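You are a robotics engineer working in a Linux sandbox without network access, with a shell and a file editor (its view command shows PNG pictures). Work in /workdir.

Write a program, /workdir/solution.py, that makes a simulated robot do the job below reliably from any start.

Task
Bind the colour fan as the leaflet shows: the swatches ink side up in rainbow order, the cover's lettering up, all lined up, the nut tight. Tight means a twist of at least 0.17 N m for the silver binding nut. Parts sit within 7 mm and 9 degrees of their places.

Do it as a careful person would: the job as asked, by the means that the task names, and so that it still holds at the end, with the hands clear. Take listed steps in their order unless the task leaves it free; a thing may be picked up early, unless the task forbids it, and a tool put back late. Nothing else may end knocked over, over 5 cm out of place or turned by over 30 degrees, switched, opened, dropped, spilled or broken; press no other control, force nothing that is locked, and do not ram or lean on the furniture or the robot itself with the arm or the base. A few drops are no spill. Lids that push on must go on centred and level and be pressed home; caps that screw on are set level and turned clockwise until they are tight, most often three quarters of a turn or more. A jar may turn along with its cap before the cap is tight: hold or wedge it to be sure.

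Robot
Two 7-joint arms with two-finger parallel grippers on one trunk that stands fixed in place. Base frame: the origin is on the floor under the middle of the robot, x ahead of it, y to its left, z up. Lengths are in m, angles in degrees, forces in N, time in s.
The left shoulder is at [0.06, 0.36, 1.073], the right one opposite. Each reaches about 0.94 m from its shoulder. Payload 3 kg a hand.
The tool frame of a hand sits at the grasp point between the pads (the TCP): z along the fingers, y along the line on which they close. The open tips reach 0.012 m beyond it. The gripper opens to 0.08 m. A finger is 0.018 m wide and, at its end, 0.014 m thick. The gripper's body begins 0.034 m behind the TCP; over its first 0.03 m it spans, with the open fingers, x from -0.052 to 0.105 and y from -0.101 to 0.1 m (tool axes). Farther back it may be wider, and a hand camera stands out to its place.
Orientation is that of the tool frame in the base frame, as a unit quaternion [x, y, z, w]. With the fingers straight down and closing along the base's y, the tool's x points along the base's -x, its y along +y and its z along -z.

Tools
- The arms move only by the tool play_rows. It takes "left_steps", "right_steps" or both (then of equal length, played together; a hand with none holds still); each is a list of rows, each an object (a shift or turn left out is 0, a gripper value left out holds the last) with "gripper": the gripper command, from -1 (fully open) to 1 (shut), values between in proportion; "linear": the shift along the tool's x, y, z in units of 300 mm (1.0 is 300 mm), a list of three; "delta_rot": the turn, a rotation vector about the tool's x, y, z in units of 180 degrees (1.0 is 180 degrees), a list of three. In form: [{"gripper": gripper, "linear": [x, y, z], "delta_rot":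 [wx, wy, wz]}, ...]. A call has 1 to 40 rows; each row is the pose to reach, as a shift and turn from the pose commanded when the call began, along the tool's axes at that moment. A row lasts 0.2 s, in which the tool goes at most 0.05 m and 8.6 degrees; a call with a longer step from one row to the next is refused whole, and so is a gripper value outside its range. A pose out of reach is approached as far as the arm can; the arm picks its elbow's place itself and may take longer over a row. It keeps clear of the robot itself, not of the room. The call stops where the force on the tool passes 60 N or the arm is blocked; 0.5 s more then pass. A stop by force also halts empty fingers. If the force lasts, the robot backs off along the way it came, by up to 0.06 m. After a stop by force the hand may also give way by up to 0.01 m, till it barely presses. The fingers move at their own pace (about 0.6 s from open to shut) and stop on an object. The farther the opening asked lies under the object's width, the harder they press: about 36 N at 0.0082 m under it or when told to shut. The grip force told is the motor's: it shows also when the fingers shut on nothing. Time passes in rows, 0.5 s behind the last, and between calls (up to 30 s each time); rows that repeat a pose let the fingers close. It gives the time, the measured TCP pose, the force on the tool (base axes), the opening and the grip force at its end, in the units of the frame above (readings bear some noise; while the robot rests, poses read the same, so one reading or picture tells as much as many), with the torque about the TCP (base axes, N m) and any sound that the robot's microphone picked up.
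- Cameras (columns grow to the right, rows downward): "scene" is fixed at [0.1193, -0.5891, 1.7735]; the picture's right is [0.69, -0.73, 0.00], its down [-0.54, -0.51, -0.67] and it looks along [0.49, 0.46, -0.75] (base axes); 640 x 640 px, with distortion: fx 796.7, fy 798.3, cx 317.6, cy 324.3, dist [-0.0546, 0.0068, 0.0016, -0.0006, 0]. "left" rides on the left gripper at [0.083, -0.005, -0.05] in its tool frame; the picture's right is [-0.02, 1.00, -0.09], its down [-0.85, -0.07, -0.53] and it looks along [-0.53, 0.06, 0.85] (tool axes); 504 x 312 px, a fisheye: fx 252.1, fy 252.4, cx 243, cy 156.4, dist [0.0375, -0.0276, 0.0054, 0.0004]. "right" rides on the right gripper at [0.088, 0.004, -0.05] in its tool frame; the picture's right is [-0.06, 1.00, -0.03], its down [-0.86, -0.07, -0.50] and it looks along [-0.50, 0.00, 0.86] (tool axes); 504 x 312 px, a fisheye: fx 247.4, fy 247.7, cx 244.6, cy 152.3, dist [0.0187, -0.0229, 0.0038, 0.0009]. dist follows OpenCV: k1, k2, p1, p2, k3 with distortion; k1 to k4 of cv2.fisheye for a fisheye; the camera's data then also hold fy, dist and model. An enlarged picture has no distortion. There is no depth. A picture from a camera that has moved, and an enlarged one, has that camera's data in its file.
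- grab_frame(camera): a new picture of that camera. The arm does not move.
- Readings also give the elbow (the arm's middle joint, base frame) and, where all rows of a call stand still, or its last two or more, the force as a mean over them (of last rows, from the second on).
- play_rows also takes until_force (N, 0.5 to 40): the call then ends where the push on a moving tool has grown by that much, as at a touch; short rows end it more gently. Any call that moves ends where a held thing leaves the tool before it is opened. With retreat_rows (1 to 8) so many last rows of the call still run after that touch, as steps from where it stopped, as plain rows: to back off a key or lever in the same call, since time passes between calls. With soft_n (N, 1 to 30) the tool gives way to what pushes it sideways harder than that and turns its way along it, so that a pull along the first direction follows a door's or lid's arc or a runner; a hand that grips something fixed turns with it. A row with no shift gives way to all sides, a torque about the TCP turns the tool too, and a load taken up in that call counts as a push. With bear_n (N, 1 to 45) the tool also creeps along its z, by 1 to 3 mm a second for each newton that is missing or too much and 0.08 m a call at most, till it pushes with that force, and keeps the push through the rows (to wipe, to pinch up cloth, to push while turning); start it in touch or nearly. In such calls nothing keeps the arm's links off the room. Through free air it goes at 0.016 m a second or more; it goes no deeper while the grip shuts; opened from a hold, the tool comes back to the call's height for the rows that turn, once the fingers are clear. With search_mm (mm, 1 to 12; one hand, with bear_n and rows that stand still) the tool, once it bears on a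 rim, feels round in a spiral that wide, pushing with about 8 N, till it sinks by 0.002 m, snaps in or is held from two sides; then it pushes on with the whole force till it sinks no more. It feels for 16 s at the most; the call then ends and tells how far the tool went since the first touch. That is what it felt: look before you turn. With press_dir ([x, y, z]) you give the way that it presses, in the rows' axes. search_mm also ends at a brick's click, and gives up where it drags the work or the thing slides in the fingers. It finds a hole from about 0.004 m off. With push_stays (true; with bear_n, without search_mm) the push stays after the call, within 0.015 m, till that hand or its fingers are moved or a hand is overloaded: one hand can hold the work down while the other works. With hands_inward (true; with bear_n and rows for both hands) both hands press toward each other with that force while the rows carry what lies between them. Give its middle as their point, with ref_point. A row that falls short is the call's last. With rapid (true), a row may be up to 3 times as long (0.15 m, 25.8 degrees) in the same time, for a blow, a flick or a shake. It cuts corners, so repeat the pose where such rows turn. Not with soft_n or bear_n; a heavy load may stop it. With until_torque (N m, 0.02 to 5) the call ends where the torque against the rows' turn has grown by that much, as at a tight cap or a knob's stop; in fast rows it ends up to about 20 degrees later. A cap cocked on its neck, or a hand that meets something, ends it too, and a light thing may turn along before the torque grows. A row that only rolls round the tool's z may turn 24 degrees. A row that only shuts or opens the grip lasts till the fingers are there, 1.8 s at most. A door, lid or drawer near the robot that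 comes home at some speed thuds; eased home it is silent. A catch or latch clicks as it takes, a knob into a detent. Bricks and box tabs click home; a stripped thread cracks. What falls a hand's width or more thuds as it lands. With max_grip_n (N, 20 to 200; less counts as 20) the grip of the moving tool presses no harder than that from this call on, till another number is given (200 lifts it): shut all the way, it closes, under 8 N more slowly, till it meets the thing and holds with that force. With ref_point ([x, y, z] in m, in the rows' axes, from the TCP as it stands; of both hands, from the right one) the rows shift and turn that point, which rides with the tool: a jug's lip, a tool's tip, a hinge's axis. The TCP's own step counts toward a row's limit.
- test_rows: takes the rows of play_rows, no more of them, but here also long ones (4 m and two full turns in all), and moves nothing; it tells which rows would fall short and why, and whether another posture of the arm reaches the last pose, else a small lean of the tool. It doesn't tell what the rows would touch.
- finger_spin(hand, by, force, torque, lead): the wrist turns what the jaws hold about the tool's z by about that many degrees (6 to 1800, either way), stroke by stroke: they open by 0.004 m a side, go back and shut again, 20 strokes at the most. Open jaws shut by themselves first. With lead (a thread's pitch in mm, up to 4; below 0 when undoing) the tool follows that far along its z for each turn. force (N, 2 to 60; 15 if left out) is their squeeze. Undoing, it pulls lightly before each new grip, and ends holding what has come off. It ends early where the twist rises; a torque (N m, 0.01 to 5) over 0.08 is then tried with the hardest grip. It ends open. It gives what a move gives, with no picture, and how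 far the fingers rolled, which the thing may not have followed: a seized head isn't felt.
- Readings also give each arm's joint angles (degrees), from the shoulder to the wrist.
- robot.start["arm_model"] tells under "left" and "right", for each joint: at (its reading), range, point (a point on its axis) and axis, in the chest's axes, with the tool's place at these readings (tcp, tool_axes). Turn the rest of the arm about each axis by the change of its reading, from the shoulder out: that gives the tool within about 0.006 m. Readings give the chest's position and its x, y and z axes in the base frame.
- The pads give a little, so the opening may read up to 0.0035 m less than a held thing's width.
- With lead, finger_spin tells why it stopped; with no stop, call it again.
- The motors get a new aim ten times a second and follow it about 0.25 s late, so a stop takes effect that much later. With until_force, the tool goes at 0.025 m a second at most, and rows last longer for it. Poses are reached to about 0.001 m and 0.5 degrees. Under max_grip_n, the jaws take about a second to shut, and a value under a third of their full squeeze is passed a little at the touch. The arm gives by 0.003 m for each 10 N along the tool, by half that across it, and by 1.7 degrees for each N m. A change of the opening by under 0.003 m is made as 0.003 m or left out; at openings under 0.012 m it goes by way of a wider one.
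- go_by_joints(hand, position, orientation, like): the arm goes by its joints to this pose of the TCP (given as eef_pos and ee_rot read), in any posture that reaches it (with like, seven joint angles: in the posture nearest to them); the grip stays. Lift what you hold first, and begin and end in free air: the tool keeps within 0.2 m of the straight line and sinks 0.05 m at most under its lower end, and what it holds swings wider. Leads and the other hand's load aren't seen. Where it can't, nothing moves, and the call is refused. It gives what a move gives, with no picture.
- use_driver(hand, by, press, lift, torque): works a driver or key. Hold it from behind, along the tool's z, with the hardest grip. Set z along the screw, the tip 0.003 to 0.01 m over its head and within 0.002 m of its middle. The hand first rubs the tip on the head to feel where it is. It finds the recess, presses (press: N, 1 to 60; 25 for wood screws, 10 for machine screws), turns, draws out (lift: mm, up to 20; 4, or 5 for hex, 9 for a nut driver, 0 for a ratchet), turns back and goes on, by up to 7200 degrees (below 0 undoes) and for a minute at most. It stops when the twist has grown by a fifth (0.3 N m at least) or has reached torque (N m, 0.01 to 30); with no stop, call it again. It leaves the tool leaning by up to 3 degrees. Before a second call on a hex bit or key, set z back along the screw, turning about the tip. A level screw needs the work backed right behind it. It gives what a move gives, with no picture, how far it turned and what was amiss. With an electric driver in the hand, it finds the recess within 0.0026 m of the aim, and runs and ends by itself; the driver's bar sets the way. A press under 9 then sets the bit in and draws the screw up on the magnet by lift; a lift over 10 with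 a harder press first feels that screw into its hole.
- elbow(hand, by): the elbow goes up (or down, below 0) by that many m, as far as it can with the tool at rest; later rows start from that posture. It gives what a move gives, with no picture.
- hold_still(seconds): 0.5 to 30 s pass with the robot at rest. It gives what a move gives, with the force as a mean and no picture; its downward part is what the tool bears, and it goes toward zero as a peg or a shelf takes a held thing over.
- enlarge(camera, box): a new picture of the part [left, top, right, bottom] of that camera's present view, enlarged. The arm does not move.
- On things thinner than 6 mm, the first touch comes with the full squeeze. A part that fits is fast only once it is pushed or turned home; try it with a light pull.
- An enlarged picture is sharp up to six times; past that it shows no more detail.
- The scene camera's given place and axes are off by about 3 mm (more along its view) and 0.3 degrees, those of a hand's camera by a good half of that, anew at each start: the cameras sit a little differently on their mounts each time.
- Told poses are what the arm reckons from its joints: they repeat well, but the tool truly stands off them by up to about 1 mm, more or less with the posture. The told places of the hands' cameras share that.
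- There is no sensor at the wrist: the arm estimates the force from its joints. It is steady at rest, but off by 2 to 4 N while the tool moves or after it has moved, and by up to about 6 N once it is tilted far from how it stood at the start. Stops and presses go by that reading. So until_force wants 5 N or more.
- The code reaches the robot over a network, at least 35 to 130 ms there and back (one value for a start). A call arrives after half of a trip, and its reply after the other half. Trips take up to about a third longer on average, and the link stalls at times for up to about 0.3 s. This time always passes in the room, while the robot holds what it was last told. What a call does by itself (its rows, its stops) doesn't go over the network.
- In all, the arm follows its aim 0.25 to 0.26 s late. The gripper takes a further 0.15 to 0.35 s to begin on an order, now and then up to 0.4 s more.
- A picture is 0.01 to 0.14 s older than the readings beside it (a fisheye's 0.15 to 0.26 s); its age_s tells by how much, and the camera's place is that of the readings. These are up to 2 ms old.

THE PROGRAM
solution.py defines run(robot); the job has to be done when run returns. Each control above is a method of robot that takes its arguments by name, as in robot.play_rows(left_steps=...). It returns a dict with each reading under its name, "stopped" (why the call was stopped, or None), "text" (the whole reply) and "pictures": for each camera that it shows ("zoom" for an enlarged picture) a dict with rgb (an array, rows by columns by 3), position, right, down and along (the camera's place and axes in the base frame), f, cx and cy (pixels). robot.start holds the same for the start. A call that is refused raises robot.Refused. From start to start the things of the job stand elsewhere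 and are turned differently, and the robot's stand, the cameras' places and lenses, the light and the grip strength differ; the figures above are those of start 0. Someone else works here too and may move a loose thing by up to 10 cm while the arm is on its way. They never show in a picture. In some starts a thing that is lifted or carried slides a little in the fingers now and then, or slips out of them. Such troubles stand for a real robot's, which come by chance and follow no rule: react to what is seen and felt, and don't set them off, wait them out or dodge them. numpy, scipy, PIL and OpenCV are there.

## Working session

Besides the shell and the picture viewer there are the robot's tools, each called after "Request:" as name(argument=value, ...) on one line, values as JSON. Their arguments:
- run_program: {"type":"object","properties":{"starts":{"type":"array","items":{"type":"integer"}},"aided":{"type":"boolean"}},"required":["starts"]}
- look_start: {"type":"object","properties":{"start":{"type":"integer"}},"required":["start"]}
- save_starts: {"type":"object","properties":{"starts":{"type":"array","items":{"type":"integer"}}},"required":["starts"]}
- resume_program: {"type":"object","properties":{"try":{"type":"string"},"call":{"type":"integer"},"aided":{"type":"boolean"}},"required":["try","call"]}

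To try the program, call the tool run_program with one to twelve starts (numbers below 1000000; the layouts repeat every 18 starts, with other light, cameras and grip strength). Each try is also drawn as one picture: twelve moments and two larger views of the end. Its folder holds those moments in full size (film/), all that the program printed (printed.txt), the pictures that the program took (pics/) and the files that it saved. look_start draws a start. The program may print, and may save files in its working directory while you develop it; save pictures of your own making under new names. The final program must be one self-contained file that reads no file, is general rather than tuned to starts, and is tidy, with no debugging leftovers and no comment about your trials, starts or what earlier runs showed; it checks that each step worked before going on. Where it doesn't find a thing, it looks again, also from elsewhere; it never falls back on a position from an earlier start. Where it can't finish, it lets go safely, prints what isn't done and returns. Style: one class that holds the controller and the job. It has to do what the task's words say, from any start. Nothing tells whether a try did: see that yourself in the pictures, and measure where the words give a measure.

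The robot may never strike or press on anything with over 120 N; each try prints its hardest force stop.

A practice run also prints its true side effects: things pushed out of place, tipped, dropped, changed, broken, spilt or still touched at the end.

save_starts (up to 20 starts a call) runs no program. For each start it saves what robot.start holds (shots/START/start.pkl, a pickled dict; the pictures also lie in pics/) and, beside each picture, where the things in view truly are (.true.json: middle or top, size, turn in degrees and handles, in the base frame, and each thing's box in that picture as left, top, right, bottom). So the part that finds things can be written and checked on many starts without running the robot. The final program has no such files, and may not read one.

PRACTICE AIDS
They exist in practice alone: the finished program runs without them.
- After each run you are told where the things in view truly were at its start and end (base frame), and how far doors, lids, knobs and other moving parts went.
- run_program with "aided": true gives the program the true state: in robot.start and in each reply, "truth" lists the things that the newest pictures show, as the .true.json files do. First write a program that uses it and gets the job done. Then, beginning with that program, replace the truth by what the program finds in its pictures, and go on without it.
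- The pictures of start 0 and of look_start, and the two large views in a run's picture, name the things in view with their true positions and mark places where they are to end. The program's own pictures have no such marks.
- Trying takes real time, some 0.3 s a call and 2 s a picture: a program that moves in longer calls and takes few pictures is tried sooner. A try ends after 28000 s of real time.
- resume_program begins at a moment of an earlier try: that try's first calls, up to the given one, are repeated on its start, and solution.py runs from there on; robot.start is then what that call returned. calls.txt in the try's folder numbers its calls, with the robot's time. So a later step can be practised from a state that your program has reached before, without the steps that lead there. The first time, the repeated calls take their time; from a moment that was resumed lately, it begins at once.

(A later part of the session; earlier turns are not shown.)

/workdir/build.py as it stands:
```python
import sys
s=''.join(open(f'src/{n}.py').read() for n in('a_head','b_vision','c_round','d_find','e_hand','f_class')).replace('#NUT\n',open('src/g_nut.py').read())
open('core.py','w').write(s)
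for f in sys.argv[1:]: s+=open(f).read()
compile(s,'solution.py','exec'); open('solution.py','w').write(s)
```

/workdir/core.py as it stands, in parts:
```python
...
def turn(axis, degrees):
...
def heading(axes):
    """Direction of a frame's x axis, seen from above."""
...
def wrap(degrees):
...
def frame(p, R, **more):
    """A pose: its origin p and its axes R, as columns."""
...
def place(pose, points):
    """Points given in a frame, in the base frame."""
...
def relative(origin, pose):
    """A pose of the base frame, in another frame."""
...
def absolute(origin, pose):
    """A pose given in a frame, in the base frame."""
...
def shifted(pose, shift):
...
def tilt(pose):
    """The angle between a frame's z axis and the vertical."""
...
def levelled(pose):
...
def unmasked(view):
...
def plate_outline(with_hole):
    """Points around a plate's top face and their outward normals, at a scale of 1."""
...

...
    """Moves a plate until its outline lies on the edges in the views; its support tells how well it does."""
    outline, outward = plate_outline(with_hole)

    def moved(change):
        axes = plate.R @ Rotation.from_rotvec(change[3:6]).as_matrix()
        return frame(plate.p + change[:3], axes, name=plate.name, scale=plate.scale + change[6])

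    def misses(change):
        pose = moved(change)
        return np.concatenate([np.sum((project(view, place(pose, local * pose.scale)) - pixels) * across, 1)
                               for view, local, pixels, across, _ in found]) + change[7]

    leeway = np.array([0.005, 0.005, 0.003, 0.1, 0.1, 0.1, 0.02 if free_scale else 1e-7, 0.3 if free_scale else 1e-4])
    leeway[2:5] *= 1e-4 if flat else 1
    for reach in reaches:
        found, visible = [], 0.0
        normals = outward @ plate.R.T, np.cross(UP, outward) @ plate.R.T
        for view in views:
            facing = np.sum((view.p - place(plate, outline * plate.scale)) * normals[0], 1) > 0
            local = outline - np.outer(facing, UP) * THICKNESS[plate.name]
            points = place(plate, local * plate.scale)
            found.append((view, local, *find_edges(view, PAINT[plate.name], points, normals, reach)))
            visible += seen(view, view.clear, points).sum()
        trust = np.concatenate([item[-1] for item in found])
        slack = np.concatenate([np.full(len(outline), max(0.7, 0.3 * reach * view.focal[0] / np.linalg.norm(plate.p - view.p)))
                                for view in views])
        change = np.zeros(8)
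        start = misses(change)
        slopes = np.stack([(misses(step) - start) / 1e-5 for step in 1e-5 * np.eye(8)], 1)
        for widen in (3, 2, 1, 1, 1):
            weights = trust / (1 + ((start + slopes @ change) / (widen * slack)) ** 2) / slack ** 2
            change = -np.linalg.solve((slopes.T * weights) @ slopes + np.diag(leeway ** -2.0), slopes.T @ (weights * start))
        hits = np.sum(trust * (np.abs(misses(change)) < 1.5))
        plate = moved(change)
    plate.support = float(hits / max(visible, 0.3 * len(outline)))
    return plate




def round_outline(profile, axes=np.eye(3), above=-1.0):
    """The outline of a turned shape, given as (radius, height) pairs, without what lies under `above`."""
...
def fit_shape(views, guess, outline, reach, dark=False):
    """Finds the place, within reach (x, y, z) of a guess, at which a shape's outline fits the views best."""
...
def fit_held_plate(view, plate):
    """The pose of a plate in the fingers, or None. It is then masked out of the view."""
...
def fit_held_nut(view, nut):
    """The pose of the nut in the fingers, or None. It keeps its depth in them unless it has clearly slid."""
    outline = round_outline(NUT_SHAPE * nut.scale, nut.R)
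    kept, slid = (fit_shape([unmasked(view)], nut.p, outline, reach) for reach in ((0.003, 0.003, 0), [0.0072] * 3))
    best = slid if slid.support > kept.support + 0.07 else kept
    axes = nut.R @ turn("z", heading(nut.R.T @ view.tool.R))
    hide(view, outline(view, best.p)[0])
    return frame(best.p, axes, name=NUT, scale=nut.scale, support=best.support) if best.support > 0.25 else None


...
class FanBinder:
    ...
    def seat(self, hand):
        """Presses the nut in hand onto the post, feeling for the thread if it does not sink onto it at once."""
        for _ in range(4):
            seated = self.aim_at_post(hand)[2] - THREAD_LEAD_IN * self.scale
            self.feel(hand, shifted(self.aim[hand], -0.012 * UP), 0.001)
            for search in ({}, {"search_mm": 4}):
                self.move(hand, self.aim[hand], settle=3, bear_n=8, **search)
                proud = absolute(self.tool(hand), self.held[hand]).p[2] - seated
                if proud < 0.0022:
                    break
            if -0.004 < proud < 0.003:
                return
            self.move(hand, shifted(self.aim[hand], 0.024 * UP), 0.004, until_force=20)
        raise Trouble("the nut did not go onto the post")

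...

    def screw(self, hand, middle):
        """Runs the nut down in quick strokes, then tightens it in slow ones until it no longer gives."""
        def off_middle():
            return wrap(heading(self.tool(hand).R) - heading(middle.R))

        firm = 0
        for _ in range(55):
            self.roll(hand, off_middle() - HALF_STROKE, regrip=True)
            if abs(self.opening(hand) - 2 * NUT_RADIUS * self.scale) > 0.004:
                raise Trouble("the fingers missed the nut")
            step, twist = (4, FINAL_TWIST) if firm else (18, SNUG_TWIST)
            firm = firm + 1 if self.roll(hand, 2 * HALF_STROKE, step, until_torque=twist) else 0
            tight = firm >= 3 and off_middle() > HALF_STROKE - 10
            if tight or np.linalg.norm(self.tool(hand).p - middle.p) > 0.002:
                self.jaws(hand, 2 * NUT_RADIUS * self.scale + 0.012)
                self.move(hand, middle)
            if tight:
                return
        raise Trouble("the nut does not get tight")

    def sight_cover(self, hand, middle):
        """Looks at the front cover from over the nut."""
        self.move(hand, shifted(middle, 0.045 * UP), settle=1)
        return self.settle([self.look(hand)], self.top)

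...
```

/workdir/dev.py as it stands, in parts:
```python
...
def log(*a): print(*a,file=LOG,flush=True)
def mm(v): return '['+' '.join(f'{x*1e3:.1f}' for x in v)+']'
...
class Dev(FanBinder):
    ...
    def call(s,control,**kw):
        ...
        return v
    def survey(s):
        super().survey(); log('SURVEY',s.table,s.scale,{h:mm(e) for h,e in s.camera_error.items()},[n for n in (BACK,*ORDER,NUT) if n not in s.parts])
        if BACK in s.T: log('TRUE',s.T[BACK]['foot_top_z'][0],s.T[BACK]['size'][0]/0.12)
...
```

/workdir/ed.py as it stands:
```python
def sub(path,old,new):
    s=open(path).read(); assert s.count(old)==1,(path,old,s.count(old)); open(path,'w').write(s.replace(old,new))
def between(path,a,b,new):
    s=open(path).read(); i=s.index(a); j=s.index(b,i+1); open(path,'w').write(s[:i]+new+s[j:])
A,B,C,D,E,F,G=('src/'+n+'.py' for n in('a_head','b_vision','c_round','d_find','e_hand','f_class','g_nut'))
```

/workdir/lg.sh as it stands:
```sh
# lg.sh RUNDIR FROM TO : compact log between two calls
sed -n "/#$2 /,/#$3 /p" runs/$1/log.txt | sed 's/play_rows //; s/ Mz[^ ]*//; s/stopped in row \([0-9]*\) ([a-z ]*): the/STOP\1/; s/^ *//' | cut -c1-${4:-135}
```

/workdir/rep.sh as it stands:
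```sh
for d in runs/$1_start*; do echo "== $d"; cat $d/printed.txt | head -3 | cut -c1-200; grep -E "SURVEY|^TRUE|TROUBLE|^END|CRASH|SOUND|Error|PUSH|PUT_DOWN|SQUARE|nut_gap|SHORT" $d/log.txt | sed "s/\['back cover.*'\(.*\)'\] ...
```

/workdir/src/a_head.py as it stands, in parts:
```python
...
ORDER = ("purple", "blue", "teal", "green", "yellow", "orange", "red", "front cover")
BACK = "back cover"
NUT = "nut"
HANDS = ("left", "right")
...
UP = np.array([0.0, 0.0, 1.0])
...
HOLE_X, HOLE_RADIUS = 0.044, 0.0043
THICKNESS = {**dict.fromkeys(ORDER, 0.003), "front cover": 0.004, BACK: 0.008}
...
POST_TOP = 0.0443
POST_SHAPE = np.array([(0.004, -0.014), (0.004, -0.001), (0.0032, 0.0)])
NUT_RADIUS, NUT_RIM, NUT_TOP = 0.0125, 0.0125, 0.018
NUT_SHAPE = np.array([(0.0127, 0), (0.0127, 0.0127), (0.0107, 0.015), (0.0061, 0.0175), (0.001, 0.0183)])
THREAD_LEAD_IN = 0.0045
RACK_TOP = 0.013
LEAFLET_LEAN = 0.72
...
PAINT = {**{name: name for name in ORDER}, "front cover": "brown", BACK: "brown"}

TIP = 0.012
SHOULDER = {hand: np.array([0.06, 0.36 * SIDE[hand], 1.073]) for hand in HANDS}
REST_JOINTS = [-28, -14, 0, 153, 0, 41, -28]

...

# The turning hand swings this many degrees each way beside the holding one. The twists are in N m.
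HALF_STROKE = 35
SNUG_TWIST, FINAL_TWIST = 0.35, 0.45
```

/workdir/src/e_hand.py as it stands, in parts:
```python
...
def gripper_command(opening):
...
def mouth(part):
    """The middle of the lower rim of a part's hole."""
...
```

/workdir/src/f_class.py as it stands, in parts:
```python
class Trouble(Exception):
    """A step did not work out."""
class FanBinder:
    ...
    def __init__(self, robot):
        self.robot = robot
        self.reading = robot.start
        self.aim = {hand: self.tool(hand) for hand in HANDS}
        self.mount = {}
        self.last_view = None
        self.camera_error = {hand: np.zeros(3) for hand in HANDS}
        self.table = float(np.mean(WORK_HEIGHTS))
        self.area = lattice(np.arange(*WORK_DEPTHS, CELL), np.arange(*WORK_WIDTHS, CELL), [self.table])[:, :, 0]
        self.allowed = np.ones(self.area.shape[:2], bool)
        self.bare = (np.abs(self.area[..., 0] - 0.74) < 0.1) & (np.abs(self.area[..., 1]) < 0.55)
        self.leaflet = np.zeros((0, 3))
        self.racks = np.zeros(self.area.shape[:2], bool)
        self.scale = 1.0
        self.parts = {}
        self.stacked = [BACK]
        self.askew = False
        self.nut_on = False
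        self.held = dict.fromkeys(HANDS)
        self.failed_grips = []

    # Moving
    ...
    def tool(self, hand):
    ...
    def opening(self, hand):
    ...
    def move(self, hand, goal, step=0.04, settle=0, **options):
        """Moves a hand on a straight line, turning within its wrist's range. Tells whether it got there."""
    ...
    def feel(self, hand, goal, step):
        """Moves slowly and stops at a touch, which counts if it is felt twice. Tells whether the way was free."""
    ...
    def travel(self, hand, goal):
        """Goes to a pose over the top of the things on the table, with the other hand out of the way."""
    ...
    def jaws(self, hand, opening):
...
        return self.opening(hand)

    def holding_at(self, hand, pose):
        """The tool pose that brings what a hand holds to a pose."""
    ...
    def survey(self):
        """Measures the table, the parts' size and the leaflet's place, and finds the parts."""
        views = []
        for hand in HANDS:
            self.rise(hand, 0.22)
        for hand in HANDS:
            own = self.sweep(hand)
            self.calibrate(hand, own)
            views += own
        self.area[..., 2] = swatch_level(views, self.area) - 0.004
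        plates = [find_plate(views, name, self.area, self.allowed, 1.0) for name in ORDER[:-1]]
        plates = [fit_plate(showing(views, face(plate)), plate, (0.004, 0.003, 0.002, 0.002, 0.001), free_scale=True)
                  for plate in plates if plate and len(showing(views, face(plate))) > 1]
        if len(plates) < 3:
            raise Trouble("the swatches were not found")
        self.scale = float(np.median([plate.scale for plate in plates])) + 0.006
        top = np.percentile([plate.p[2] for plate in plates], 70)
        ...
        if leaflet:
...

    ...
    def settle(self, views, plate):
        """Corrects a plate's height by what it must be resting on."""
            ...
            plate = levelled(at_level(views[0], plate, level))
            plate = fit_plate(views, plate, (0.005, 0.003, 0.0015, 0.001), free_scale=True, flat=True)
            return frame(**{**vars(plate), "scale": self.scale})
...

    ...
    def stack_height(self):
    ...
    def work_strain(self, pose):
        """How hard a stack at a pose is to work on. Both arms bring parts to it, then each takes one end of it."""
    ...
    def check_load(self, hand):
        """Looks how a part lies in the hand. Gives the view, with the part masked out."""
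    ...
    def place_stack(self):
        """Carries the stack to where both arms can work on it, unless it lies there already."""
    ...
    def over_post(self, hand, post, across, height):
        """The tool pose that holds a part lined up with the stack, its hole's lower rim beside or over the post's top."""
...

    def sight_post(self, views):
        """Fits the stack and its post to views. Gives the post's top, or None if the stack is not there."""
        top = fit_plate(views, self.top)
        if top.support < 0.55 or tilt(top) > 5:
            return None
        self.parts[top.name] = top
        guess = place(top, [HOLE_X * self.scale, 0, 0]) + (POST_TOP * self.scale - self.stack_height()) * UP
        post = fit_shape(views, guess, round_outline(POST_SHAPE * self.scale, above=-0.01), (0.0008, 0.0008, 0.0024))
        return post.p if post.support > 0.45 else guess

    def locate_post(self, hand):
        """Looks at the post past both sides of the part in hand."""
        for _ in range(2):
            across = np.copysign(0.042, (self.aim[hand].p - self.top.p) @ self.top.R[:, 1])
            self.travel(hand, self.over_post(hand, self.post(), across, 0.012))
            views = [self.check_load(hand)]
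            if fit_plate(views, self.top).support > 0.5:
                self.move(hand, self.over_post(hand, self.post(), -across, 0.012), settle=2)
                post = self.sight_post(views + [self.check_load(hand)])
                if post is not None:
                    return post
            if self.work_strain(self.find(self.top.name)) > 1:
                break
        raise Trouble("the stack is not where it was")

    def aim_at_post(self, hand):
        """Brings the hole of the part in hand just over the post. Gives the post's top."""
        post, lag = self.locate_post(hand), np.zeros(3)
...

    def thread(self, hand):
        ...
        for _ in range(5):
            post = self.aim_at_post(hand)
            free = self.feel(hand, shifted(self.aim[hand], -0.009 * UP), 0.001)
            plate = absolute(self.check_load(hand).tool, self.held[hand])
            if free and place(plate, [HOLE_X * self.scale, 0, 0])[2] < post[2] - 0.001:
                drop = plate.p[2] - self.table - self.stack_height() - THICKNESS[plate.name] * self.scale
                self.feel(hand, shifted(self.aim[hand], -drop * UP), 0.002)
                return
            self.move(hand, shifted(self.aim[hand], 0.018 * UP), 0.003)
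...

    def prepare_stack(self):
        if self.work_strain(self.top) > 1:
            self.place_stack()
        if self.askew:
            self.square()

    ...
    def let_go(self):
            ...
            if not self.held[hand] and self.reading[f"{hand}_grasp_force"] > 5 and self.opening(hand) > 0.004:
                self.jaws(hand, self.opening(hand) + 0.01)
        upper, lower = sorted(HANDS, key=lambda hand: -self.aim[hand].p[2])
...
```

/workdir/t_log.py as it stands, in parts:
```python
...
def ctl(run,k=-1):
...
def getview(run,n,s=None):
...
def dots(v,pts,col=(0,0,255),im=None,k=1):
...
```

```bash
cd /workdir; bash lg.sh 032_start1 456 461; sed -n '/SEAT/,/nut_is_on/p' runs/032_start1/log.txt | sed 's/play_rows //; s/^ *//' | cut -c1-250 | tail -16;  cat > t7.py <<'E'
from t_log import *
run='032_start4'; s=ctl(run,1); vs=[getview(run,n,s) for n in (16,17)]
for v in vs: fit_held_plate(v,absolute(v.tool,v.held))
top=fit_plate(vs,s.top); print(s.top.p,top.p,heading(top.R),tilt(top),top.support)
fl=s.settle(vs,s.top); print(fl.p,heading(fl.R),fl.support)
for v in vs: dots(v,place(top,plate_outline(0)[0]*s.scale))
cv2.imwrite('view/m.png',np.hstack([v.im for v in vs]))
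E
python3 t7.py
```

```text
#456 right [589.2 -161.3 749.8] y93.7 t19.6 F[-1.9, 0.7, 0.3] w0.0495 g0.1 J31 @675.1 
#457 left [581.5 -65.4 823.0] y-83.7 t0.1 F[1.3, 1.5, -1.0] w0.0 g30.3 J20 @676.1 
#458 left [422.3 550.7 954.5] y-0.2 t0.5 F[1.2, 0.9, -1.4] w0.0 g29.3 J-6 @680.1 
#459 right [588.4 -160.7 823.0] y93.7 t19.6 F[-1.3, 2.1, 1.1] w0.0495 g0.1 J38 @681.4 
SAVED 459 front cover
SAVED 459 front cover
SAVED 459 front cover
#460 right [407.8 -543.8 955.4] y-2.1 t0.5 F[-1.2, 0.7, 1.4] w0.0495 g0.0 J22 @685.4 
#461 go_by_joints right [419.9 -549.9 953.1] y-0.2 t0.4 F[0.3, 1.9, 0.7] w0.0495 g0.1 J1 @687.6  TEXT 
check_load -> v87 v87 <nut[0.2 0.1 14.3] h-0.0 t0.3 sup=0.413>
sight_post -> [581.0 -74.1 775.7] v87 <front cover[591.1 -115.5 764.9] h103.1 t0.7 sup=0.829>[581.3 -73.3 764.8]
#331 right [581.0 -74.0 802.5] y-77.2 t0.2 F[-0.2, -0.5, -0.6] Mz0.08 w0.0237 g41.0 J-5 @425.1 
#332 right [581.3 -73.8 797.6] y-77.2 t0.2 F[0.6, 0.2, 0.7] Mz0.08 w0.0237 g41.1 J-5 @425.9 
#333 right [580.7 -74.5 791.9] y-77.2 t0.2 F[-1.1, -0.3, 1.5] Mz0.09 w0.0237 g40.9 J-5 @427.3 
check_load -> v88 v88 <nut[0.3 -0.1 14.3] h-0.0 t0.3 sup=0.497>
#335 right [580.8 -74.4 789.6] y-77.2 t0.4 F[0.0, 1.0, 0.2] Mz0.07 w0.0237 g40.8 J-5 @429.2 stopped in row 6 (right hand): the force on the tool changed by as much as was asked; the commanded pose now lies on the row's line, as far along as the tool 
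#336 right [581.0 -74.0 788.9] y-77.2 t0.2 F[-1.1, 0.2, 2.1] Mz-0.02 w0.0237 g40.6 J-5 @430.9 stopped in row 5 (right hand): the force on the tool changed by as much as was asked; the commanded pose now lies on the row's line, as far along as the too
#337 right [581.0 -74.0 788.8] y-77.2 t0.2 F[-1.1, 1.1, 5.7] Mz-0.05 w0.0237 g41.0 J-5 @432.3 
#338 right [581.3 -74.7 788.4] y-77.2 t0.5 F[-0.1, 3.3, 8.6] Mz0.11 w0.0237 g40.9 J-5 @449.3  TEXT right joints allow a turn about the tool's z of: [50.0, -350.0] / the right tool went since the first touch: [-0.0002, -0.0008, -0.0001]
#339 right [581.3 -74.8 788.4] y-77.2 t0.5 F[0.4, 0.2, 1.8] Mz0.08 w0.0338 g0.0 J-6 @450.9 
#340 right [580.4 -77.3 799.6] y-77.2 t0.5 F[-0.8, 0.2, 0.3] Mz0.21 w0.0338 g0.1 J-6 @452.3 
#341 right [580.4 -77.2 821.8] y-77.2 t0.5 F[0.2, -0.8, -0.1] Mz-0.05 w0.0338 g0.1 J-6 @453.3 
#342 right [591.0 -115.3 859.8] y25.0 t0.2 F[0.1, 0.6, 1.0] Mz0.01 w0.0338 g0.1 J12 @456.9 
find -> <front cover[610.7 -109.1 765.5] h131.5 t0.0 sup=0.815> v89 true [0.612, -0.108, 0.763] 132.0 0
nut_is_on -> True v89 
[0.59412874 0.13872245 0.75255038] [0.59402215 0.13805436 0.75043283] -109.73415456317034 5.355839940919383 0.8681231141090393
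[0.59381562 0.13464474 0.75255037] -109.71876587308864 0.8544812202453613
```

View /workdir/view/m.png

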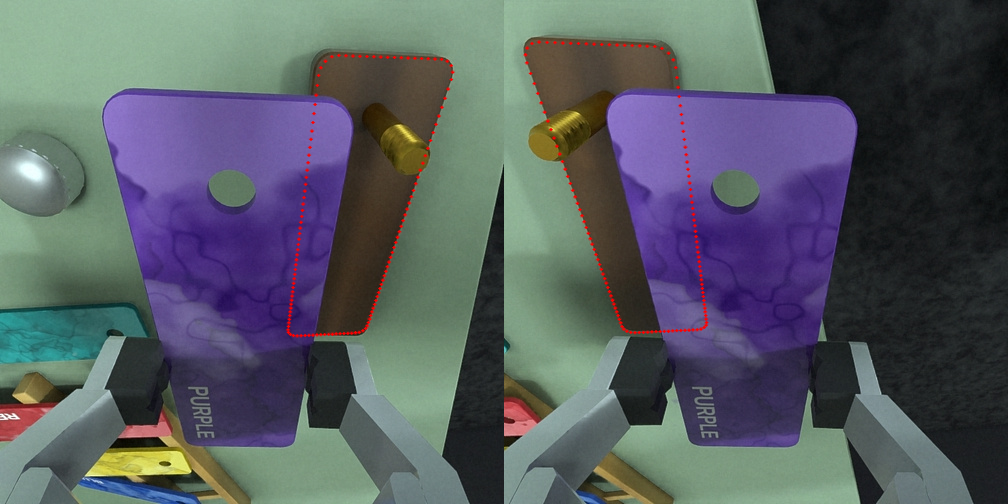

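```bash
cd /workdir && cat > e.py <<'E'
from ed import *
sub(A,'\n\nTIP = 0.012','''
# How far a fit may change a plate's place (3), turn (3) and scale, and the width of its edges in pixels.
LEEWAY = {
    "free": (0.005, 0.005, 0.003, 0.1, 0.1, 0.1, 0, 0),
    "any size": (0.005, 0.005, 0.003, 0.1, 0.1, 0.1, 0.02, 0.3),
    "level": (0.005, 0.005, 0.003, 0, 0, 0.1, 0, 0),
    "at its height": (0.005, 0.005, 0, 0, 0, 0.1, 0.02, 0.3),
}

TIP = 0.012''')
sub(B,'''def fit_plate(views, plate, reaches=(0.008, 0.005, 0.003, 0.0015, 0.001), free_scale=False, with_hole=False, flat=False):
    """Moves a plate until its outline lies on the edges in the views; its support tells how well it does."""
''','''def fit_plate(views, plate, reaches=(0.008, 0.005, 0.003, 0.0015, 0.001), freedom="free", with_hole=False):
    """Fits a plate to views; its support tells how well. A cover's glossy sides may not show its colour."""
    fit = fit_outline(views, plate, reaches, freedom, with_hole, THICKNESS[plate.name])
    if PAINT[plate.name] == "brown":
        top_only = fit_outline(views, plate, reaches, freedom, with_hole, 0.0)
        if top_only.closeness > 1.03 * fit.closeness:
            return top_only
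    return fit


def fit_outline(views, plate, reaches, freedom, with_hole, thickness):
    """Moves a plate until its outline lies on the edges of its colour, looking for them less far each time."""
''')
between(B,'    leeway = np.array([0.005','    for reach in reaches:\n        found','    leeway = np.array(LEEWAY[freedom]) + 1e-7\n')
sub(B,'np.outer(facing, UP) * THICKNESS[plate.name]','np.outer(facing, UP) * thickness')
sub(B,'''        hits = np.sum(trust * (np.abs(misses(change)) < 1.5))
        plate = moved(change)
    plate.support = float(hits / max(visible, 0.3 * len(outline)))
''','''        left = np.abs(misses(change))
        plate = moved(change)
    plate.support = float(trust @ (left < 1.5) / max(visible, 0.3 * len(outline)))
    plate.closeness = float(trust @ (1 / (1 + (left / 0.5) ** 2)))
''')
sub(F,'0.002, 0.002, 0.001), free_scale=True)','0.002, 0.002, 0.001), "any size")')
sub(F,'(0.005, 0.003, 0.0015, 0.001), free_scale=True, flat=True)','freedom="at its height")')
between(F,'    def sight_post','    def aim_at_post','''    def sight_post(self, views):
        """Fits the stack and its post to views. Gives the post's top, or None if the stack is not there."""
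        top = fit_plate(views, levelled(self.top), freedom="level")
        if top.support < 0.45:
            return None
        self.parts[top.name] = top
        guess = place(top, [HOLE_X * self.scale, 0, POST_TOP * self.scale - self.stack_height()])
        near, far = (fit_shape(views, guess, round_outline(POST_SHAPE * self.scale, above=-0.01), (reach, reach, 0.0024))
                     for reach in (0.0008, 0.004))
        post = far if far.support > near.support + 0.08 else near
        if post.support > 0.45:
            return post.p
        return guess if top.support > 0.55 else None

    def locate_post(self, hand):
        """Looks at the post past both sides of the part in hand, first from the middle of the table."""
        across = np.copysign(0.042, self.top.R[0, 1])
        self.travel(hand, self.over_post(hand, self.post(), across, 0.012))
        first = self.check_load(hand)
        self.move(hand, self.over_post(hand, self.post(), -across, 0.012), settle=2)
        post = self.sight_post([first, self.check_load(hand)])
        if post is None:
            self.stack_moved = True
            raise Trouble("the stack is not where it was")
        return post

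''')
sub(F,'''    def prepare_stack(self):
        if self.work_strain(self.top) > 1:
            self.place_stack()
''','''    def prepare_stack(self):
        if self.stack_moved or self.work_strain(self.top) > 1:
            self.place_stack()
            self.stack_moved = False
''')
sub(F,'        self.askew = False\n        self.nut_on','        self.stack_moved = False\n        self.askew = False\n        self.nut_on')
sub(F,'        self.held = dict.fromkeys(HANDS)\n','        self.held = dict.fromkeys(HANDS)\n        self.room_to_open = dict.fromkeys(HANDS, 0.08)\n')
sub(F,'''[gripper_command(opening)]})
''','''[gripper_command(opening)]})
        if self.opening(hand) < opening + 0.003:
            self.room_to_open[hand] = opening
''')
sub(F,'self.jaws(hand, self.opening(hand) + 0.01)','self.jaws(hand, max(self.room_to_open[hand], self.opening(hand) + 0.008))')
between(G,'    def screw','    def sight_cover','''    def twist_home(self, hand, idle):
        """Turns the nut on in small steps, for one stroke at most. Tells whether it resists enough to be tight."""
        excess = 0.0
        for _ in range(10):
            self.roll(hand, HALF_STROKE / 5, 3.5)
            excess = max(0.0, excess + self.reading[f"{hand}_moment"][2] - idle - TIGHT_TWIST - TWIST_ERROR)
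            if excess > 0.3:
                return True
        return False

    def screw(self, hand, middle):
        """Runs the nut down in quick strokes and tightens it in slow ones."""
        self.roll(hand, 10)
        idle, slow_strokes = self.reading[f"{hand}_moment"][2], 0
        for _ in range(55):
            back = wrap(heading(self.tool(hand).R) - heading(middle.R)) - HALF_STROKE
            self.roll(hand, back, regrip=True, max_grip_n=NUT_GRIP if slow_strokes else 200)
            if abs(self.opening(hand) - 2 * NUT_RADIUS * self.scale) > 0.004:
                raise Trouble("the fingers missed the nut")
            tight = slow_strokes and self.twist_home(hand, idle)
            if slow_strokes:
                slow_strokes -= 1
            elif self.roll(hand, 2 * HALF_STROKE, 18, until_torque=SNUG_TWIST):
                slow_strokes = 2
            if tight or np.linalg.norm(self.tool(hand).p - middle.p) > 0.002:
                self.jaws(hand, 2 * NUT_RADIUS * self.scale + 0.012)
                self.move(hand, middle)
            if tight:
                return
        raise Trouble("the nut does not get tight")

''')
between(A,'# The turning hand swings','\n\n\n','''# The turning hand swings this many degrees each way beside the holding one.
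HALF_STROKE = 35
# Twists in N m: where a quick stroke ends, what counts as tight, and how far a reading may be off.
SNUG_TWIST, TIGHT_TWIST, TWIST_ERROR = 0.35, 0.17, 0.1
# With this grip in N, the pads slip on the nut before it is overtightened.
NUT_GRIP = 42''')
sub('dev.py','    def survey(s):','''    def rel(s,hand):
        s.T={}; s.call('grab_frame',camera=hand)
        if NUT in s.T and BACK in s.T: log('   REL nut',(s.T[NUT]['yaw']-s.T[BACK]['yaw'])%360,'cover',wrap(s.T['front cover']['yaw']-s.T[BACK]['yaw']),s.T[NUT]['foot_top_z'],s.T[NUT]['centre'],s.T[NUT]['tilt'],'Mz',s.reading[hand+'_moment'][2])
    def roll(s,hand,degrees,step=23.5,**k):
        r=super().roll(hand,degrees,step,**k)
        if step<5 or r or k.get('max_grip_n',200)<200: s.rel(hand)
        return r
    def seat(s,hand):
        super().seat(hand); s.rel(hand)
    def nut_gap(s,hand,m):
        r=super().nut_gap(hand,m); s.rel(hand); return r
    def survey(s):''')
E
python3 e.py && python3 build.py dev.py && cat > t_post.py <<'E'
from t_log import *
import re,sys
for run in sys.argv[1:]:
    s=ctl(run,0); print(run)
    for l in open(f'runs/{run}/log.txt'):
        m=re.search(r'sight_post -> \[(.*?)\] v(\d+) <(.*?)\[(.*?)\] h(\S+)',l)
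        if run=='032_start4' and '#75 ' in l: m=(0,'0 0 0','17',BACK,'594.1 138.7 752.6','-109.7')
        if not m: continue
        old=np.array(m[1].split(),float); n=int(m[2]); name=m[3]
        s.stacked=[BACK,*ORDER][:[BACK,*ORDER].index(name)+1]
        s.parts[name]=frame(np.array(m[4].split(),float)/1e3+[0.001,-0.001,0],turn('z',float(m[5])),name=name,scale=s.scale)
        vs=[getview(run,k,s) for k in (n-1,n)]; extra=''
        for v in vs:
            f=(fit_held_nut if v.held.name==NUT else fit_held_plate)(v,absolute(v.tool,v.held))
            if v.held.name in(NUT,'front cover'): extra+=f' {v.held.name} {np.round(mouth(v.held)*1e3,1)} {np.round(mouth(relative(v.tool,f))*1e3,1)}'
            if v.held.name==NUT:
                g=fit_shape([unmasked(v)],f.p,round_outline(NUT_SHAPE*s.scale,f.R),[0.0072]*3); extra+=f' free {np.round(relative(v.tool,g).p*1e3,1)} {g.support:.2f} {f.support:.2f}'
        p=s.sight_post(vs); print(' ',name,np.round(p*1e3-old,1),'vs hole',np.round((p-place(s.top,[HOLE_X*s.scale,0,POST_TOP*s.scale-s.stack_height()]))*1e3,1),round(s.top.support,2),extra)
E
python3 t_post.py 032_start4 032_start1 026_start15
```

```text
032_start4
  back cover [579.7  94.1 787.7] vs hole [ 0.1 -0.6 -0.5] 0.84 
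032_start1
  back cover [ 0.  -0.1 -0.1] vs hole [-0.2 -0.3 -0.3] 0.68 
  purple [ 0. -0.  0.] vs hole [-0.9  0.7 -0.8] 0.8 
  blue [0. 0. 0.] vs hole [-0.4 -0.2 -1.2] 0.92 
  teal [ 0. -0. -0.] vs hole [-0.1  0.6 -0.9] 0.88 
  green [-0.  -0.   0.1] vs hole [-0.4  0.5 -0.8] 0.86 
  yellow [ 0.  0. -0.] vs hole [-0.3 -0.1 -0.9] 0.93 
  orange [-0.1  0.   0.1] vs hole [-0.9  0.2 -0.7] 0.94 
  red [-0.  -0.  -0.1] vs hole [-0.6  0.3 -0.5] 0.88  front cover [51.8  0.1  8.6] [51.8  0.1  8.5] front cover [51.8  0.1  8.5] [51.9  0.   8.3]
  front cover [0.5 0.9 0.3] vs hole [0. 0. 0.] 0.8  nut [-0.  -0.1 14.3] [ 0.   0.1 14.3] free [-1.6  0.1 15.5] 0.58 0.53 nut [ 0.   0.1 14.3] [ 0.2  0.1 14.3] free [-1.6  0.1 15.7] 0.48 0.41
026_start15
  back cover [-0.1 -0.   0.2] vs hole [-0.1 -0.3 -0.1] 0.62 
  purple [-0.1 -0.  -0.1] vs hole [-1.   0.6 -0.6] 0.78 
  blue [ 0.  0. -0.] vs hole [-0.4  0.6 -0.5] 0.83 
  teal [-0.  -0.1 -0.1] vs hole [-0.5  0.6 -0.6] 0.85 
  green [-0.  0. -0.] vs hole [-0.2  0.  -0.8] 0.95 
  yellow [-0.1  0.   0. ] vs hole [-0.5  0.2 -0.7] 0.98 
  orange [ 0.4  0.1 -0.1] vs hole [0. 0. 0.] 0.92 
  red [ 0.   0.1 -0. ] vs hole [ 0.7  0.5 -0.3] 0.9  front cover [39.4 -0.2 13.2] [39.5 -0.2 13.2] front cover [39.5 -0.2 13.2] [39.6 -0.2 12.9]
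```

```bash
cd /workdir && cat > e.py <<'E'
from ed import *
sub(D,'kept.support + 0.07','kept.support + 0.035')
between(G,'            seated = self.aim_at_post','            self.move(hand, shifted(self.aim[hand], 0.024','''            post = self.aim_at_post(hand)
            self.feel(hand, shifted(self.aim[hand], -0.012 * UP), 0.001)
            for search, enough in (({}, 0.0018), ({"search_mm": 4}, 0.0013)):
                self.move(hand, self.aim[hand], settle=3, bear_n=8, **search)
                if enough < post[2] - absolute(self.tool(hand), self.held[hand]).p[2] < 0.0085:
                    return
''')
sub(A,'THREAD_LEAD_IN = 0.0045\n','')
sub('dev.py',"super().seat(hand); s.rel(hand)","super().seat(hand); log('   SUNK',mm([s.lastpost[2]-absolute(s.tool(hand),s.held[hand]).p[2]])); s.rel(hand)\n    def aim_at_post(s,hand):\n        s.lastpost=super().aim_at_post(hand); return s.lastpost")
E
python3 e.py && python3 build.py dev.py && sed -i 's/|SHORT/|SHORT|SUNK|first touch/' rep.sh
```

```text
(no output)
```

Request:
run_program(starts=[4,42,43,45,47,50], aided=true)

```text
start 4: the program ran to its end; ended at 777 s after 565 calls; force stops 0; side effects: none; picture: runs/033_start4/film.png
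truly, at the start (base frame, m): fan back cover middle [0.625, 0.208, 0.766], turned -126.0 degrees; purple swatch middle [0.787, -0.162, 0.759], turned -21.0 degrees; blue swatch middle [0.821, 0.35, 0.756], turned -14.0 degrees; teal swatch middle [0.771, 0.16, 0.744], turned -13.0 degrees; green swatch middle [0.788, -0.221, 0.759], turned -11.0 degrees; yellow swatch middle [0.805, 0.287, 0.759], turned -14.0 degrees; orange swatch middle [0.775, -0.285, 0.754], turned -8.0 degrees; red swatch middle [0.789, 0.224, 0.759], turned -14.0 degrees; fan front cover middle [0.813, -0.094, 0.759], turned -11.0 degrees; silver binding nut middle [0.698, 0.08, 0.752], turned -172.0 degrees; drying rack middle [0.782, -0.146, 0.75], turned -98.0 degrees; drying rack middle [0.775, 0.319, 0.75], turned -92.0 degrees
truly, at the end (base frame, m): fan back cover middle [0.598, 0.138, 0.766], turned 67.0 degrees; purple swatch middle [0.597, 0.138, 0.753], turned 67.0 degrees; blue swatch middle [0.597, 0.138, 0.756], turned 67.0 degrees; teal swatch middle [0.597, 0.138, 0.759], turned 67.0 degrees; green swatch middle [0.597, 0.138, 0.762], turned 67.0 degrees; yellow swatch middle [0.597, 0.138, 0.765], turned 67.0 degrees; orange swatch middle [0.598, 0.138, 0.769], turned 67.0 degrees; red swatch middle [0.598, 0.138, 0.772], turned 67.0 degrees; fan front cover middle [0.598, 0.138, 0.775], turned 67.0 degrees; silver binding nut middle [0.58, 0.096, 0.787], turned 106.0 degrees

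start 42: the program crashed; ended at 1121 s after 769 calls; force stops 0; side effects: sf back is still touched; sf purple is still touched; sf blue is still touched; sf teal is still touched; sf green is still touched; sf yellow is still touched; picture: runs/033_start42/film.png
truly, at the start (base frame, m): fan back cover middle [0.72, -0.151, 0.758], turned -36.0 degrees; purple swatch middle [0.679, -0.307, 0.752], turned -22.0 degrees; blue swatch middle [0.774, 0.216, 0.747], turned 12.0 degrees; teal swatch middle [0.826, 0.031, 0.752], turned 18.0 degrees; green swatch middle [0.655, -0.367, 0.752], turned -22.0 degrees; yellow swatch middle [0.788, 0.152, 0.752], turned 12.0 degrees; orange swatch middle [0.63, -0.428, 0.752], turned -22.0 degrees; red swatch middle [0.802, 0.088, 0.752], turned 12.0 degrees; fan front cover middle [0.707, -0.235, 0.737], turned -21.0 degrees; silver binding nut middle [0.793, -0.339, 0.744], turned -82.0 degrees; drying rack middle [0.784, 0.11, 0.742], turned -50.0 degrees; drying rack middle [0.661, -0.383, 0.742], turned -112.0 degrees
truly, at the end (base frame, m): fan back cover middle [0.609, -0.112, 0.758], turned -81.0 degrees; purple swatch middle [0.609, -0.111, 0.745], turned -81.0 degrees; blue swatch middle [0.609, -0.112, 0.748], turned -81.0 degrees; teal swatch middle [0.609, -0.112, 0.751], turned -81.0 degrees; green swatch middle [0.609, -0.112, 0.754], turned -81.0 degrees; yellow swatch middle [0.609, -0.112, 0.757], turned -81.0 degrees; orange swatch middle [0.609, -0.112, 0.76], turned -81.0 degrees; red swatch middle [0.609, -0.112, 0.763], turned -81.0 degrees; fan front cover middle [0.609, -0.111, 0.767], turned -81.0 degrees; silver binding nut middle [0.602, -0.067, 0.778], turned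 -12.0 degrees; drying rack middle [0.661, -0.383, 0.742], turned -112.0 degrees; drying rack middle [0.791, 0.113, 0.742], turned -50.0 degrees; colour fan leaflet middle [1.009, -0.251, 0.872], turned -97.0 degrees
Traceback (most recent call last):
  File "solution.py", line 1446, in run
    try: d.run()
         ~~~~~^^
  File "solution.py", line 1359, in run
    trouble = self.persist(*step)
  File "solution.py", line 1420, in persist
    r=super().persist(step,*a); s.save(); return r
  File "solution.py", line 1347, in persist
    self.let_go()
    ~~~~~~~~~~~^^
  File "solution.py", line 1332, in let_go
    self.jaws(hand, max(self.room_to_open[hand], self.opening(hand) + 0.008))
    ~~~~~~~~~^^^^^^^^^^^^^^^^^^^^^^^^^^^^^^^^^^^^^^^^^^^^^^^^^^^^^^^^^^^^^^^^
  File "solution.py", line 714, in jaws
    self.call("play_rows", **{f"{hand}_steps": [gripper_command(opening)]})
    ~~~~~~~~~^^^^^^^^^^^^^^^^^^^^^^^^^^^^^^^^^^^^^^^^^^^^^^^^^^^^^^^^^^^^^^
  File "solution.py", line 1389, in call
    if s.reading['clock']-s.t0>1150 or s.troubles>7: raise SystemError('cut off')
                                                     ^^^^^^^^^^^^^^^^^^^^^^^^^^^^
SystemError: cut off

start 43: the program crashed; ended at 826 s after 561 calls; force stops 0; side effects: sf back is still touched; sf purple is still touched; sf blue is still touched; sf teal is still touched; sf green is still touched; sf yellow is still touched; picture: runs/033_start43/film.png
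truly, at the start (base frame, m): fan back cover middle [0.766, 0.079, 0.756], turned 83.0 degrees; purple swatch middle [0.698, -0.171, 0.747], turned 15.0 degrees; blue swatch middle [0.685, 0.293, 0.741], turned -13.0 degrees; teal swatch middle [0.643, 0.098, 0.747], turned -12.0 degrees; green swatch middle [0.715, -0.236, 0.747], turned 15.0 degrees; yellow swatch middle [0.67, 0.228, 0.745], turned -13.0 degrees; orange swatch middle [0.716, -0.289, 0.747], turned 8.0 degrees; red swatch middle [0.657, 0.163, 0.747], turned -12.0 degrees; fan front cover middle [0.671, -0.113, 0.748], turned 13.0 degrees; silver binding nut middle [0.844, -0.067, 0.741], turned -168.0 degrees; drying rack middle [0.687, -0.204, 0.739], turned -63.0 degrees; drying rack middle [0.635, 0.184, 0.739], turned -70.0 degrees
truly, at the end (base frame, m): fan back cover middle [0.543, -0.178, 0.755], turned -73.0 degrees; purple swatch middle [0.543, -0.177, 0.743], turned -73.0 degrees; blue swatch middle [0.544, -0.178, 0.746], turned -73.0 degrees; teal swatch middle [0.544, -0.178, 0.749], turned -73.0 degrees; green swatch middle [0.544, -0.178, 0.752], turned -73.0 degrees; yellow swatch middle [0.544, -0.178, 0.756], turned -73.0 degrees; orange swatch middle [0.544, -0.178, 0.759], turned -73.0 degrees; red swatch middle [0.545, -0.178, 0.762], turned -72.0 degrees; fan front cover middle [0.545, -0.177, 0.766], turned -72.0 degrees; silver binding nut middle [0.529, -0.133, 0.785], turned -61.0 degrees; drying rack middle [0.693, -0.197, 0.739], turned -60.0 degrees; drying rack middle [0.634, 0.183, 0.739], turned -70.0 degrees
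Stopped because the left arm was held up. Not done: binding the fan with the nut.
Traceback (most recent call last):
  File "solution.py", line 1446, in run
    try: d.run()
         ~~~~~^^
  File "solution.py", line 1363, in run
    self.persist(self.let_go)
    ~~~~~~~~~~~~^^^^^^^^^^^^^
  File "solution.py", line 1420, in persist
    r=super().persist(step,*a); s.save(); return r
  File "solution.py", line 1348, in persist
    step(*arguments)
    ~~~~^^^^^^^^^^^^
  File "solution.py", line 1332, in let_go
    self.jaws(hand, max(self.room_to_open[hand], self.opening(hand) + 0.008))
    ~~~~~~~~~^^^^^^^^^^^^^^^^^^^^^^^^^^^^^^^^^^^^^^^^^^^^^^^^^^^^^^^^^^^^^^^^
  File "solution.py", line 714, in jaws
    self.call("play_rows", **{f"{hand}_steps": [gripper_command(opening)]})
    ~~~~~~~~~^^^^^^^^^^^^^^^^^^^^^^^^^^^^^^^^^^^^^^^^^^^^^^^^^^^^^^^^^^^^^^
  File "solution.py", line 1389, in call
    if s.reading['clock']-s.t0>1150 or s.troubles>7: raise SystemError('cut off')
                                                     ^^^^^^^^^^^^^^^^^^^^^^^^^^^^
SystemError: cut off

start 45: the program ran to its end; ended at 589 s after 417 calls; force stops 0; side effects: none; picture: runs/033_start45/film.png
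truly, at the start (base frame, m): fan back cover middle [0.684, 0.27, 0.772], turned -75.0 degrees; purple swatch middle [0.828, 0.167, 0.764], turned 2.0 degrees; blue swatch middle [0.825, 0.312, 0.764], turned 1.0 degrees; teal swatch middle [0.829, 0.105, 0.764], turned 1.0 degrees; green swatch middle [0.778, -0.246, 0.764], turned -1.0 degrees; yellow swatch middle [0.813, 0.224, 0.764], turned -5.0 degrees; orange swatch middle [0.788, -0.385, 0.759], turned 0.0 degrees; red swatch middle [0.803, -0.296, 0.764], turned -3.0 degrees; fan front cover middle [0.785, -0.177, 0.763], turned 1.0 degrees; silver binding nut middle [0.724, 0.059, 0.758], turned -61.0 degrees; drying rack middle [0.835, 0.178, 0.755], turned -100.0 degrees; drying rack middle [0.839, -0.31, 0.755], turned -71.0 degrees
truly, at the end (base frame, m): fan back cover middle [0.633, 0.107, 0.772], turned 70.0 degrees; purple swatch middle [0.633, 0.107, 0.759], turned 70.0 degrees; blue swatch middle [0.631, 0.107, 0.763], turned 71.0 degrees; teal swatch middle [0.632, 0.107, 0.766], turned 70.0 degrees; green swatch middle [0.633, 0.107, 0.769], turned 70.0 degrees; yellow swatch middle [0.633, 0.107, 0.772], turned 70.0 degrees; orange swatch middle [0.633, 0.107, 0.775], turned 70.0 degrees; red swatch middle [0.632, 0.107, 0.778], turned 70.0 degrees; fan front cover middle [0.592, 0.131, 0.751], turned 65.0 degrees; silver binding nut middle [0.724, 0.059, 0.758], turned -61.0 degrees
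Stopped because the front cover is not where it was. Not done: adding the front cover, binding the fan with the nut.

start 47: the program crashed; ended at 897 s after 636 calls; force stops 0; side effects: none; picture: runs/033_start47/film.png
truly, at the start (base frame, m): fan back cover middle [0.625, 0.059, 0.771], turned -93.0 degrees; purple swatch middle [0.732, -0.076, 0.761], turned 4.0 degrees; blue swatch middle [0.811, 0.377, 0.759], turned -19.0 degrees; teal swatch middle [0.746, 0.182, 0.761], turned -19.0 degrees; green swatch middle [0.738, -0.144, 0.76], turned 4.0 degrees; yellow swatch middle [0.79, 0.312, 0.763], turned -18.0 degrees; orange swatch middle [0.743, -0.213, 0.759], turned 4.0 degrees; red swatch middle [0.768, 0.247, 0.763], turned -18.0 degrees; fan front cover middle [0.727, -0.004, 0.76], turned 5.0 degrees; silver binding nut middle [0.821, 0.099, 0.757], turned 134.0 degrees; drying rack middle [0.768, 0.296, 0.754], turned -77.0 degrees; drying rack middle [0.791, -0.139, 0.754], turned -80.0 degrees
truly, at the end (base frame, m): fan back cover middle [0.641, 0.082, 0.771], turned 69.0 degrees; purple swatch middle [0.641, 0.082, 0.758], turned 70.0 degrees; blue swatch middle [0.641, 0.082, 0.761], turned 70.0 degrees; teal swatch middle [0.639, 0.082, 0.765], turned 71.0 degrees; green swatch middle [0.65, 0.273, 0.749], turned 71.0 degrees; yellow swatch middle [0.65, 0.271, 0.752], turned 71.0 degrees; orange swatch middle [0.65, 0.272, 0.755], turned 71.0 degrees; red swatch middle [0.768, 0.243, 0.763], turned -17.0 degrees; fan front cover middle [0.728, 0.001, 0.758], turned 11.0 degrees; silver binding nut middle [0.821, 0.099, 0.757], turned 134.0 degrees; drying rack middle [0.768, 0.293, 0.754], turned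 -76.0 degrees; drying rack middle [0.792, -0.139, 0.754], turned -80.0 degrees; colour fan leaflet middle [1.041, 0.031, 0.89], turned -106.0 degrees
Traceback (most recent call last):
  File "solution.py", line 1446, in run
    try: d.run()
         ~~~~~^^
  File "solution.py", line 1359, in run
    trouble = self.persist(*step)
  File "solution.py", line 1420, in persist
    r=super().persist(step,*a); s.save(); return r
  File "solution.py", line 1348, in persist
    step(*arguments)
    ~~~~^^^^^^^^^^^^
  File "solution.py", line 1429, in g
    try: r=f(s,*a,**k)
           ~^^^^^^^^^^
  File "solution.py", line 1164, in add_plate
    self.prepare_stack()
    ~~~~~~~~~~~~~~~~~~^^
  File "solution.py", line 1157, in prepare_stack
    self.place_stack()
    ~~~~~~~~~~~~~~~~^^
  File "solution.py", line 1429, in g
    try: r=f(s,*a,**k)
           ~^^^^^^^^^^
  File "solution.py", line 1080, in place_stack
    top = self.find(self.stacked[-1])
  File "solution.py", line 1429, in g
    try: r=f(s,*a,**k)
           ~^^^^^^^^^^
  File "solution.py", line 854, in find
    self.travel(hand, pose)
    ~~~~~~~~~~~^^^^^^^^^^^^
  File "solution.py", line 711, in travel
    self.move(hand, goal, 0.015 if missing > 0 else 0.04, settle=2)
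    ~~~~~~~~~^^^^^^^^^^^^^^^^^^^^^^^^^^^^^^^^^^^^^^^^^^^^^^^^^^^^^^
  File "solution.py", line 657, in move
    stopped = self.call("play_rows", **{f"{hand}_steps": rows}, **options)["stopped"]
              ~~~~~~~~~^^^^^^^^^^^^^^^^^^^^^^^^^^^^^^^^^^^^^^^^^^^^^^^^^^^
  File "solution.py", line 1389, in call
    if s.reading['clock']-s.t0>1150 or s.troubles>7: raise SystemError('cut off')
                                                     ^^^^^^^^^^^^^^^^^^^^^^^^^^^^
SystemError: cut off

start 50: the program crashed; ended at 845 s after 584 calls; force stops 0; side effects: sf back is still touched; sf purple is still touched; sf blue is still touched; sf teal is still touched; sf green is still touched; sf yellow is still touched; picture: runs/033_start50/film.png
truly, at the start (base frame, m): fan back cover middle [0.729, 0.197, 0.754], turned -160.0 degrees; purple swatch middle [0.81, -0.093, 0.746], turned 5.0 degrees; blue swatch middle [0.73, 0.537, 0.732], turned 13.0 degrees; teal swatch middle [0.771, 0.318, 0.746], turned 18.0 degrees; green swatch middle [0.816, -0.164, 0.742], turned 4.0 degrees; yellow swatch middle [0.746, 0.467, 0.741], turned 13.0 degrees; orange swatch middle [0.821, -0.236, 0.732], turned 5.0 degrees; red swatch middle [0.761, 0.397, 0.746], turned 13.0 degrees; fan front cover middle [0.804, -0.022, 0.747], turned 5.0 degrees; silver binding nut middle [0.617, 0.393, 0.74], turned 94.0 degrees; drying rack middle [0.811, 0.443, 0.738], turned -106.0 degrees; drying rack middle [0.83, -0.089, 0.738], turned -41.0 degrees
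truly, at the end (base frame, m): fan back cover middle [0.632, 0.197, 0.754], turned 71.0 degrees; purple swatch middle [0.632, 0.198, 0.741], turned 71.0 degrees; blue swatch middle [0.632, 0.198, 0.744], turned 71.0 degrees; teal swatch middle [0.632, 0.197, 0.748], turned 71.0 degrees; green swatch middle [0.632, 0.197, 0.751], turned 71.0 degrees; yellow swatch middle [0.632, 0.197, 0.754], turned 71.0 degrees; orange swatch middle [0.632, 0.197, 0.757], turned 71.0 degrees; red swatch middle [0.632, 0.197, 0.76], turned 71.0 degrees; fan front cover middle [0.631, 0.197, 0.764], turned 71.0 degrees; silver binding nut middle [0.618, 0.154, 0.784], turned -3.0 degrees; drying rack middle [0.811, 0.442, 0.738], turned -107.0 degrees; drying rack middle [0.831, -0.087, 0.738], turned -41.0 degrees; colour fan leaflet middle [1.015, 0.159, 0.857], turned -93.0 degrees
Traceback (most recent call last):
  File "solution.py", line 1446, in run
    try: d.run()
         ~~~~~^^
  File "solution.py", line 1359, in run
    trouble = self.persist(*step)
  File "solution.py", line 1420, in persist
    r=super().persist(step,*a); s.save(); return r
  File "solution.py", line 1347, in persist
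    self.let_go()
    ~~~~~~~~~~~^^
  File "solution.py", line 1332, in let_go
    self.jaws(hand, max(self.room_to_open[hand], self.opening(hand) + 0.008))
    ~~~~~~~~~^^^^^^^^^^^^^^^^^^^^^^^^^^^^^^^^^^^^^^^^^^^^^^^^^^^^^^^^^^^^^^^^
  File "solution.py", line 714, in jaws
    self.call("play_rows", **{f"{hand}_steps": [gripper_command(opening)]})
    ~~~~~~~~~^^^^^^^^^^^^^^^^^^^^^^^^^^^^^^^^^^^^^^^^^^^^^^^^^^^^^^^^^^^^^^
  File "solution.py", line 1389, in call
    if s.reading['clock']-s.t0>1150 or s.troubles>7: raise SystemError('cut off')
                                                     ^^^^^^^^^^^^^^^^^^^^^^^^^^^^
SystemError: cut off
```

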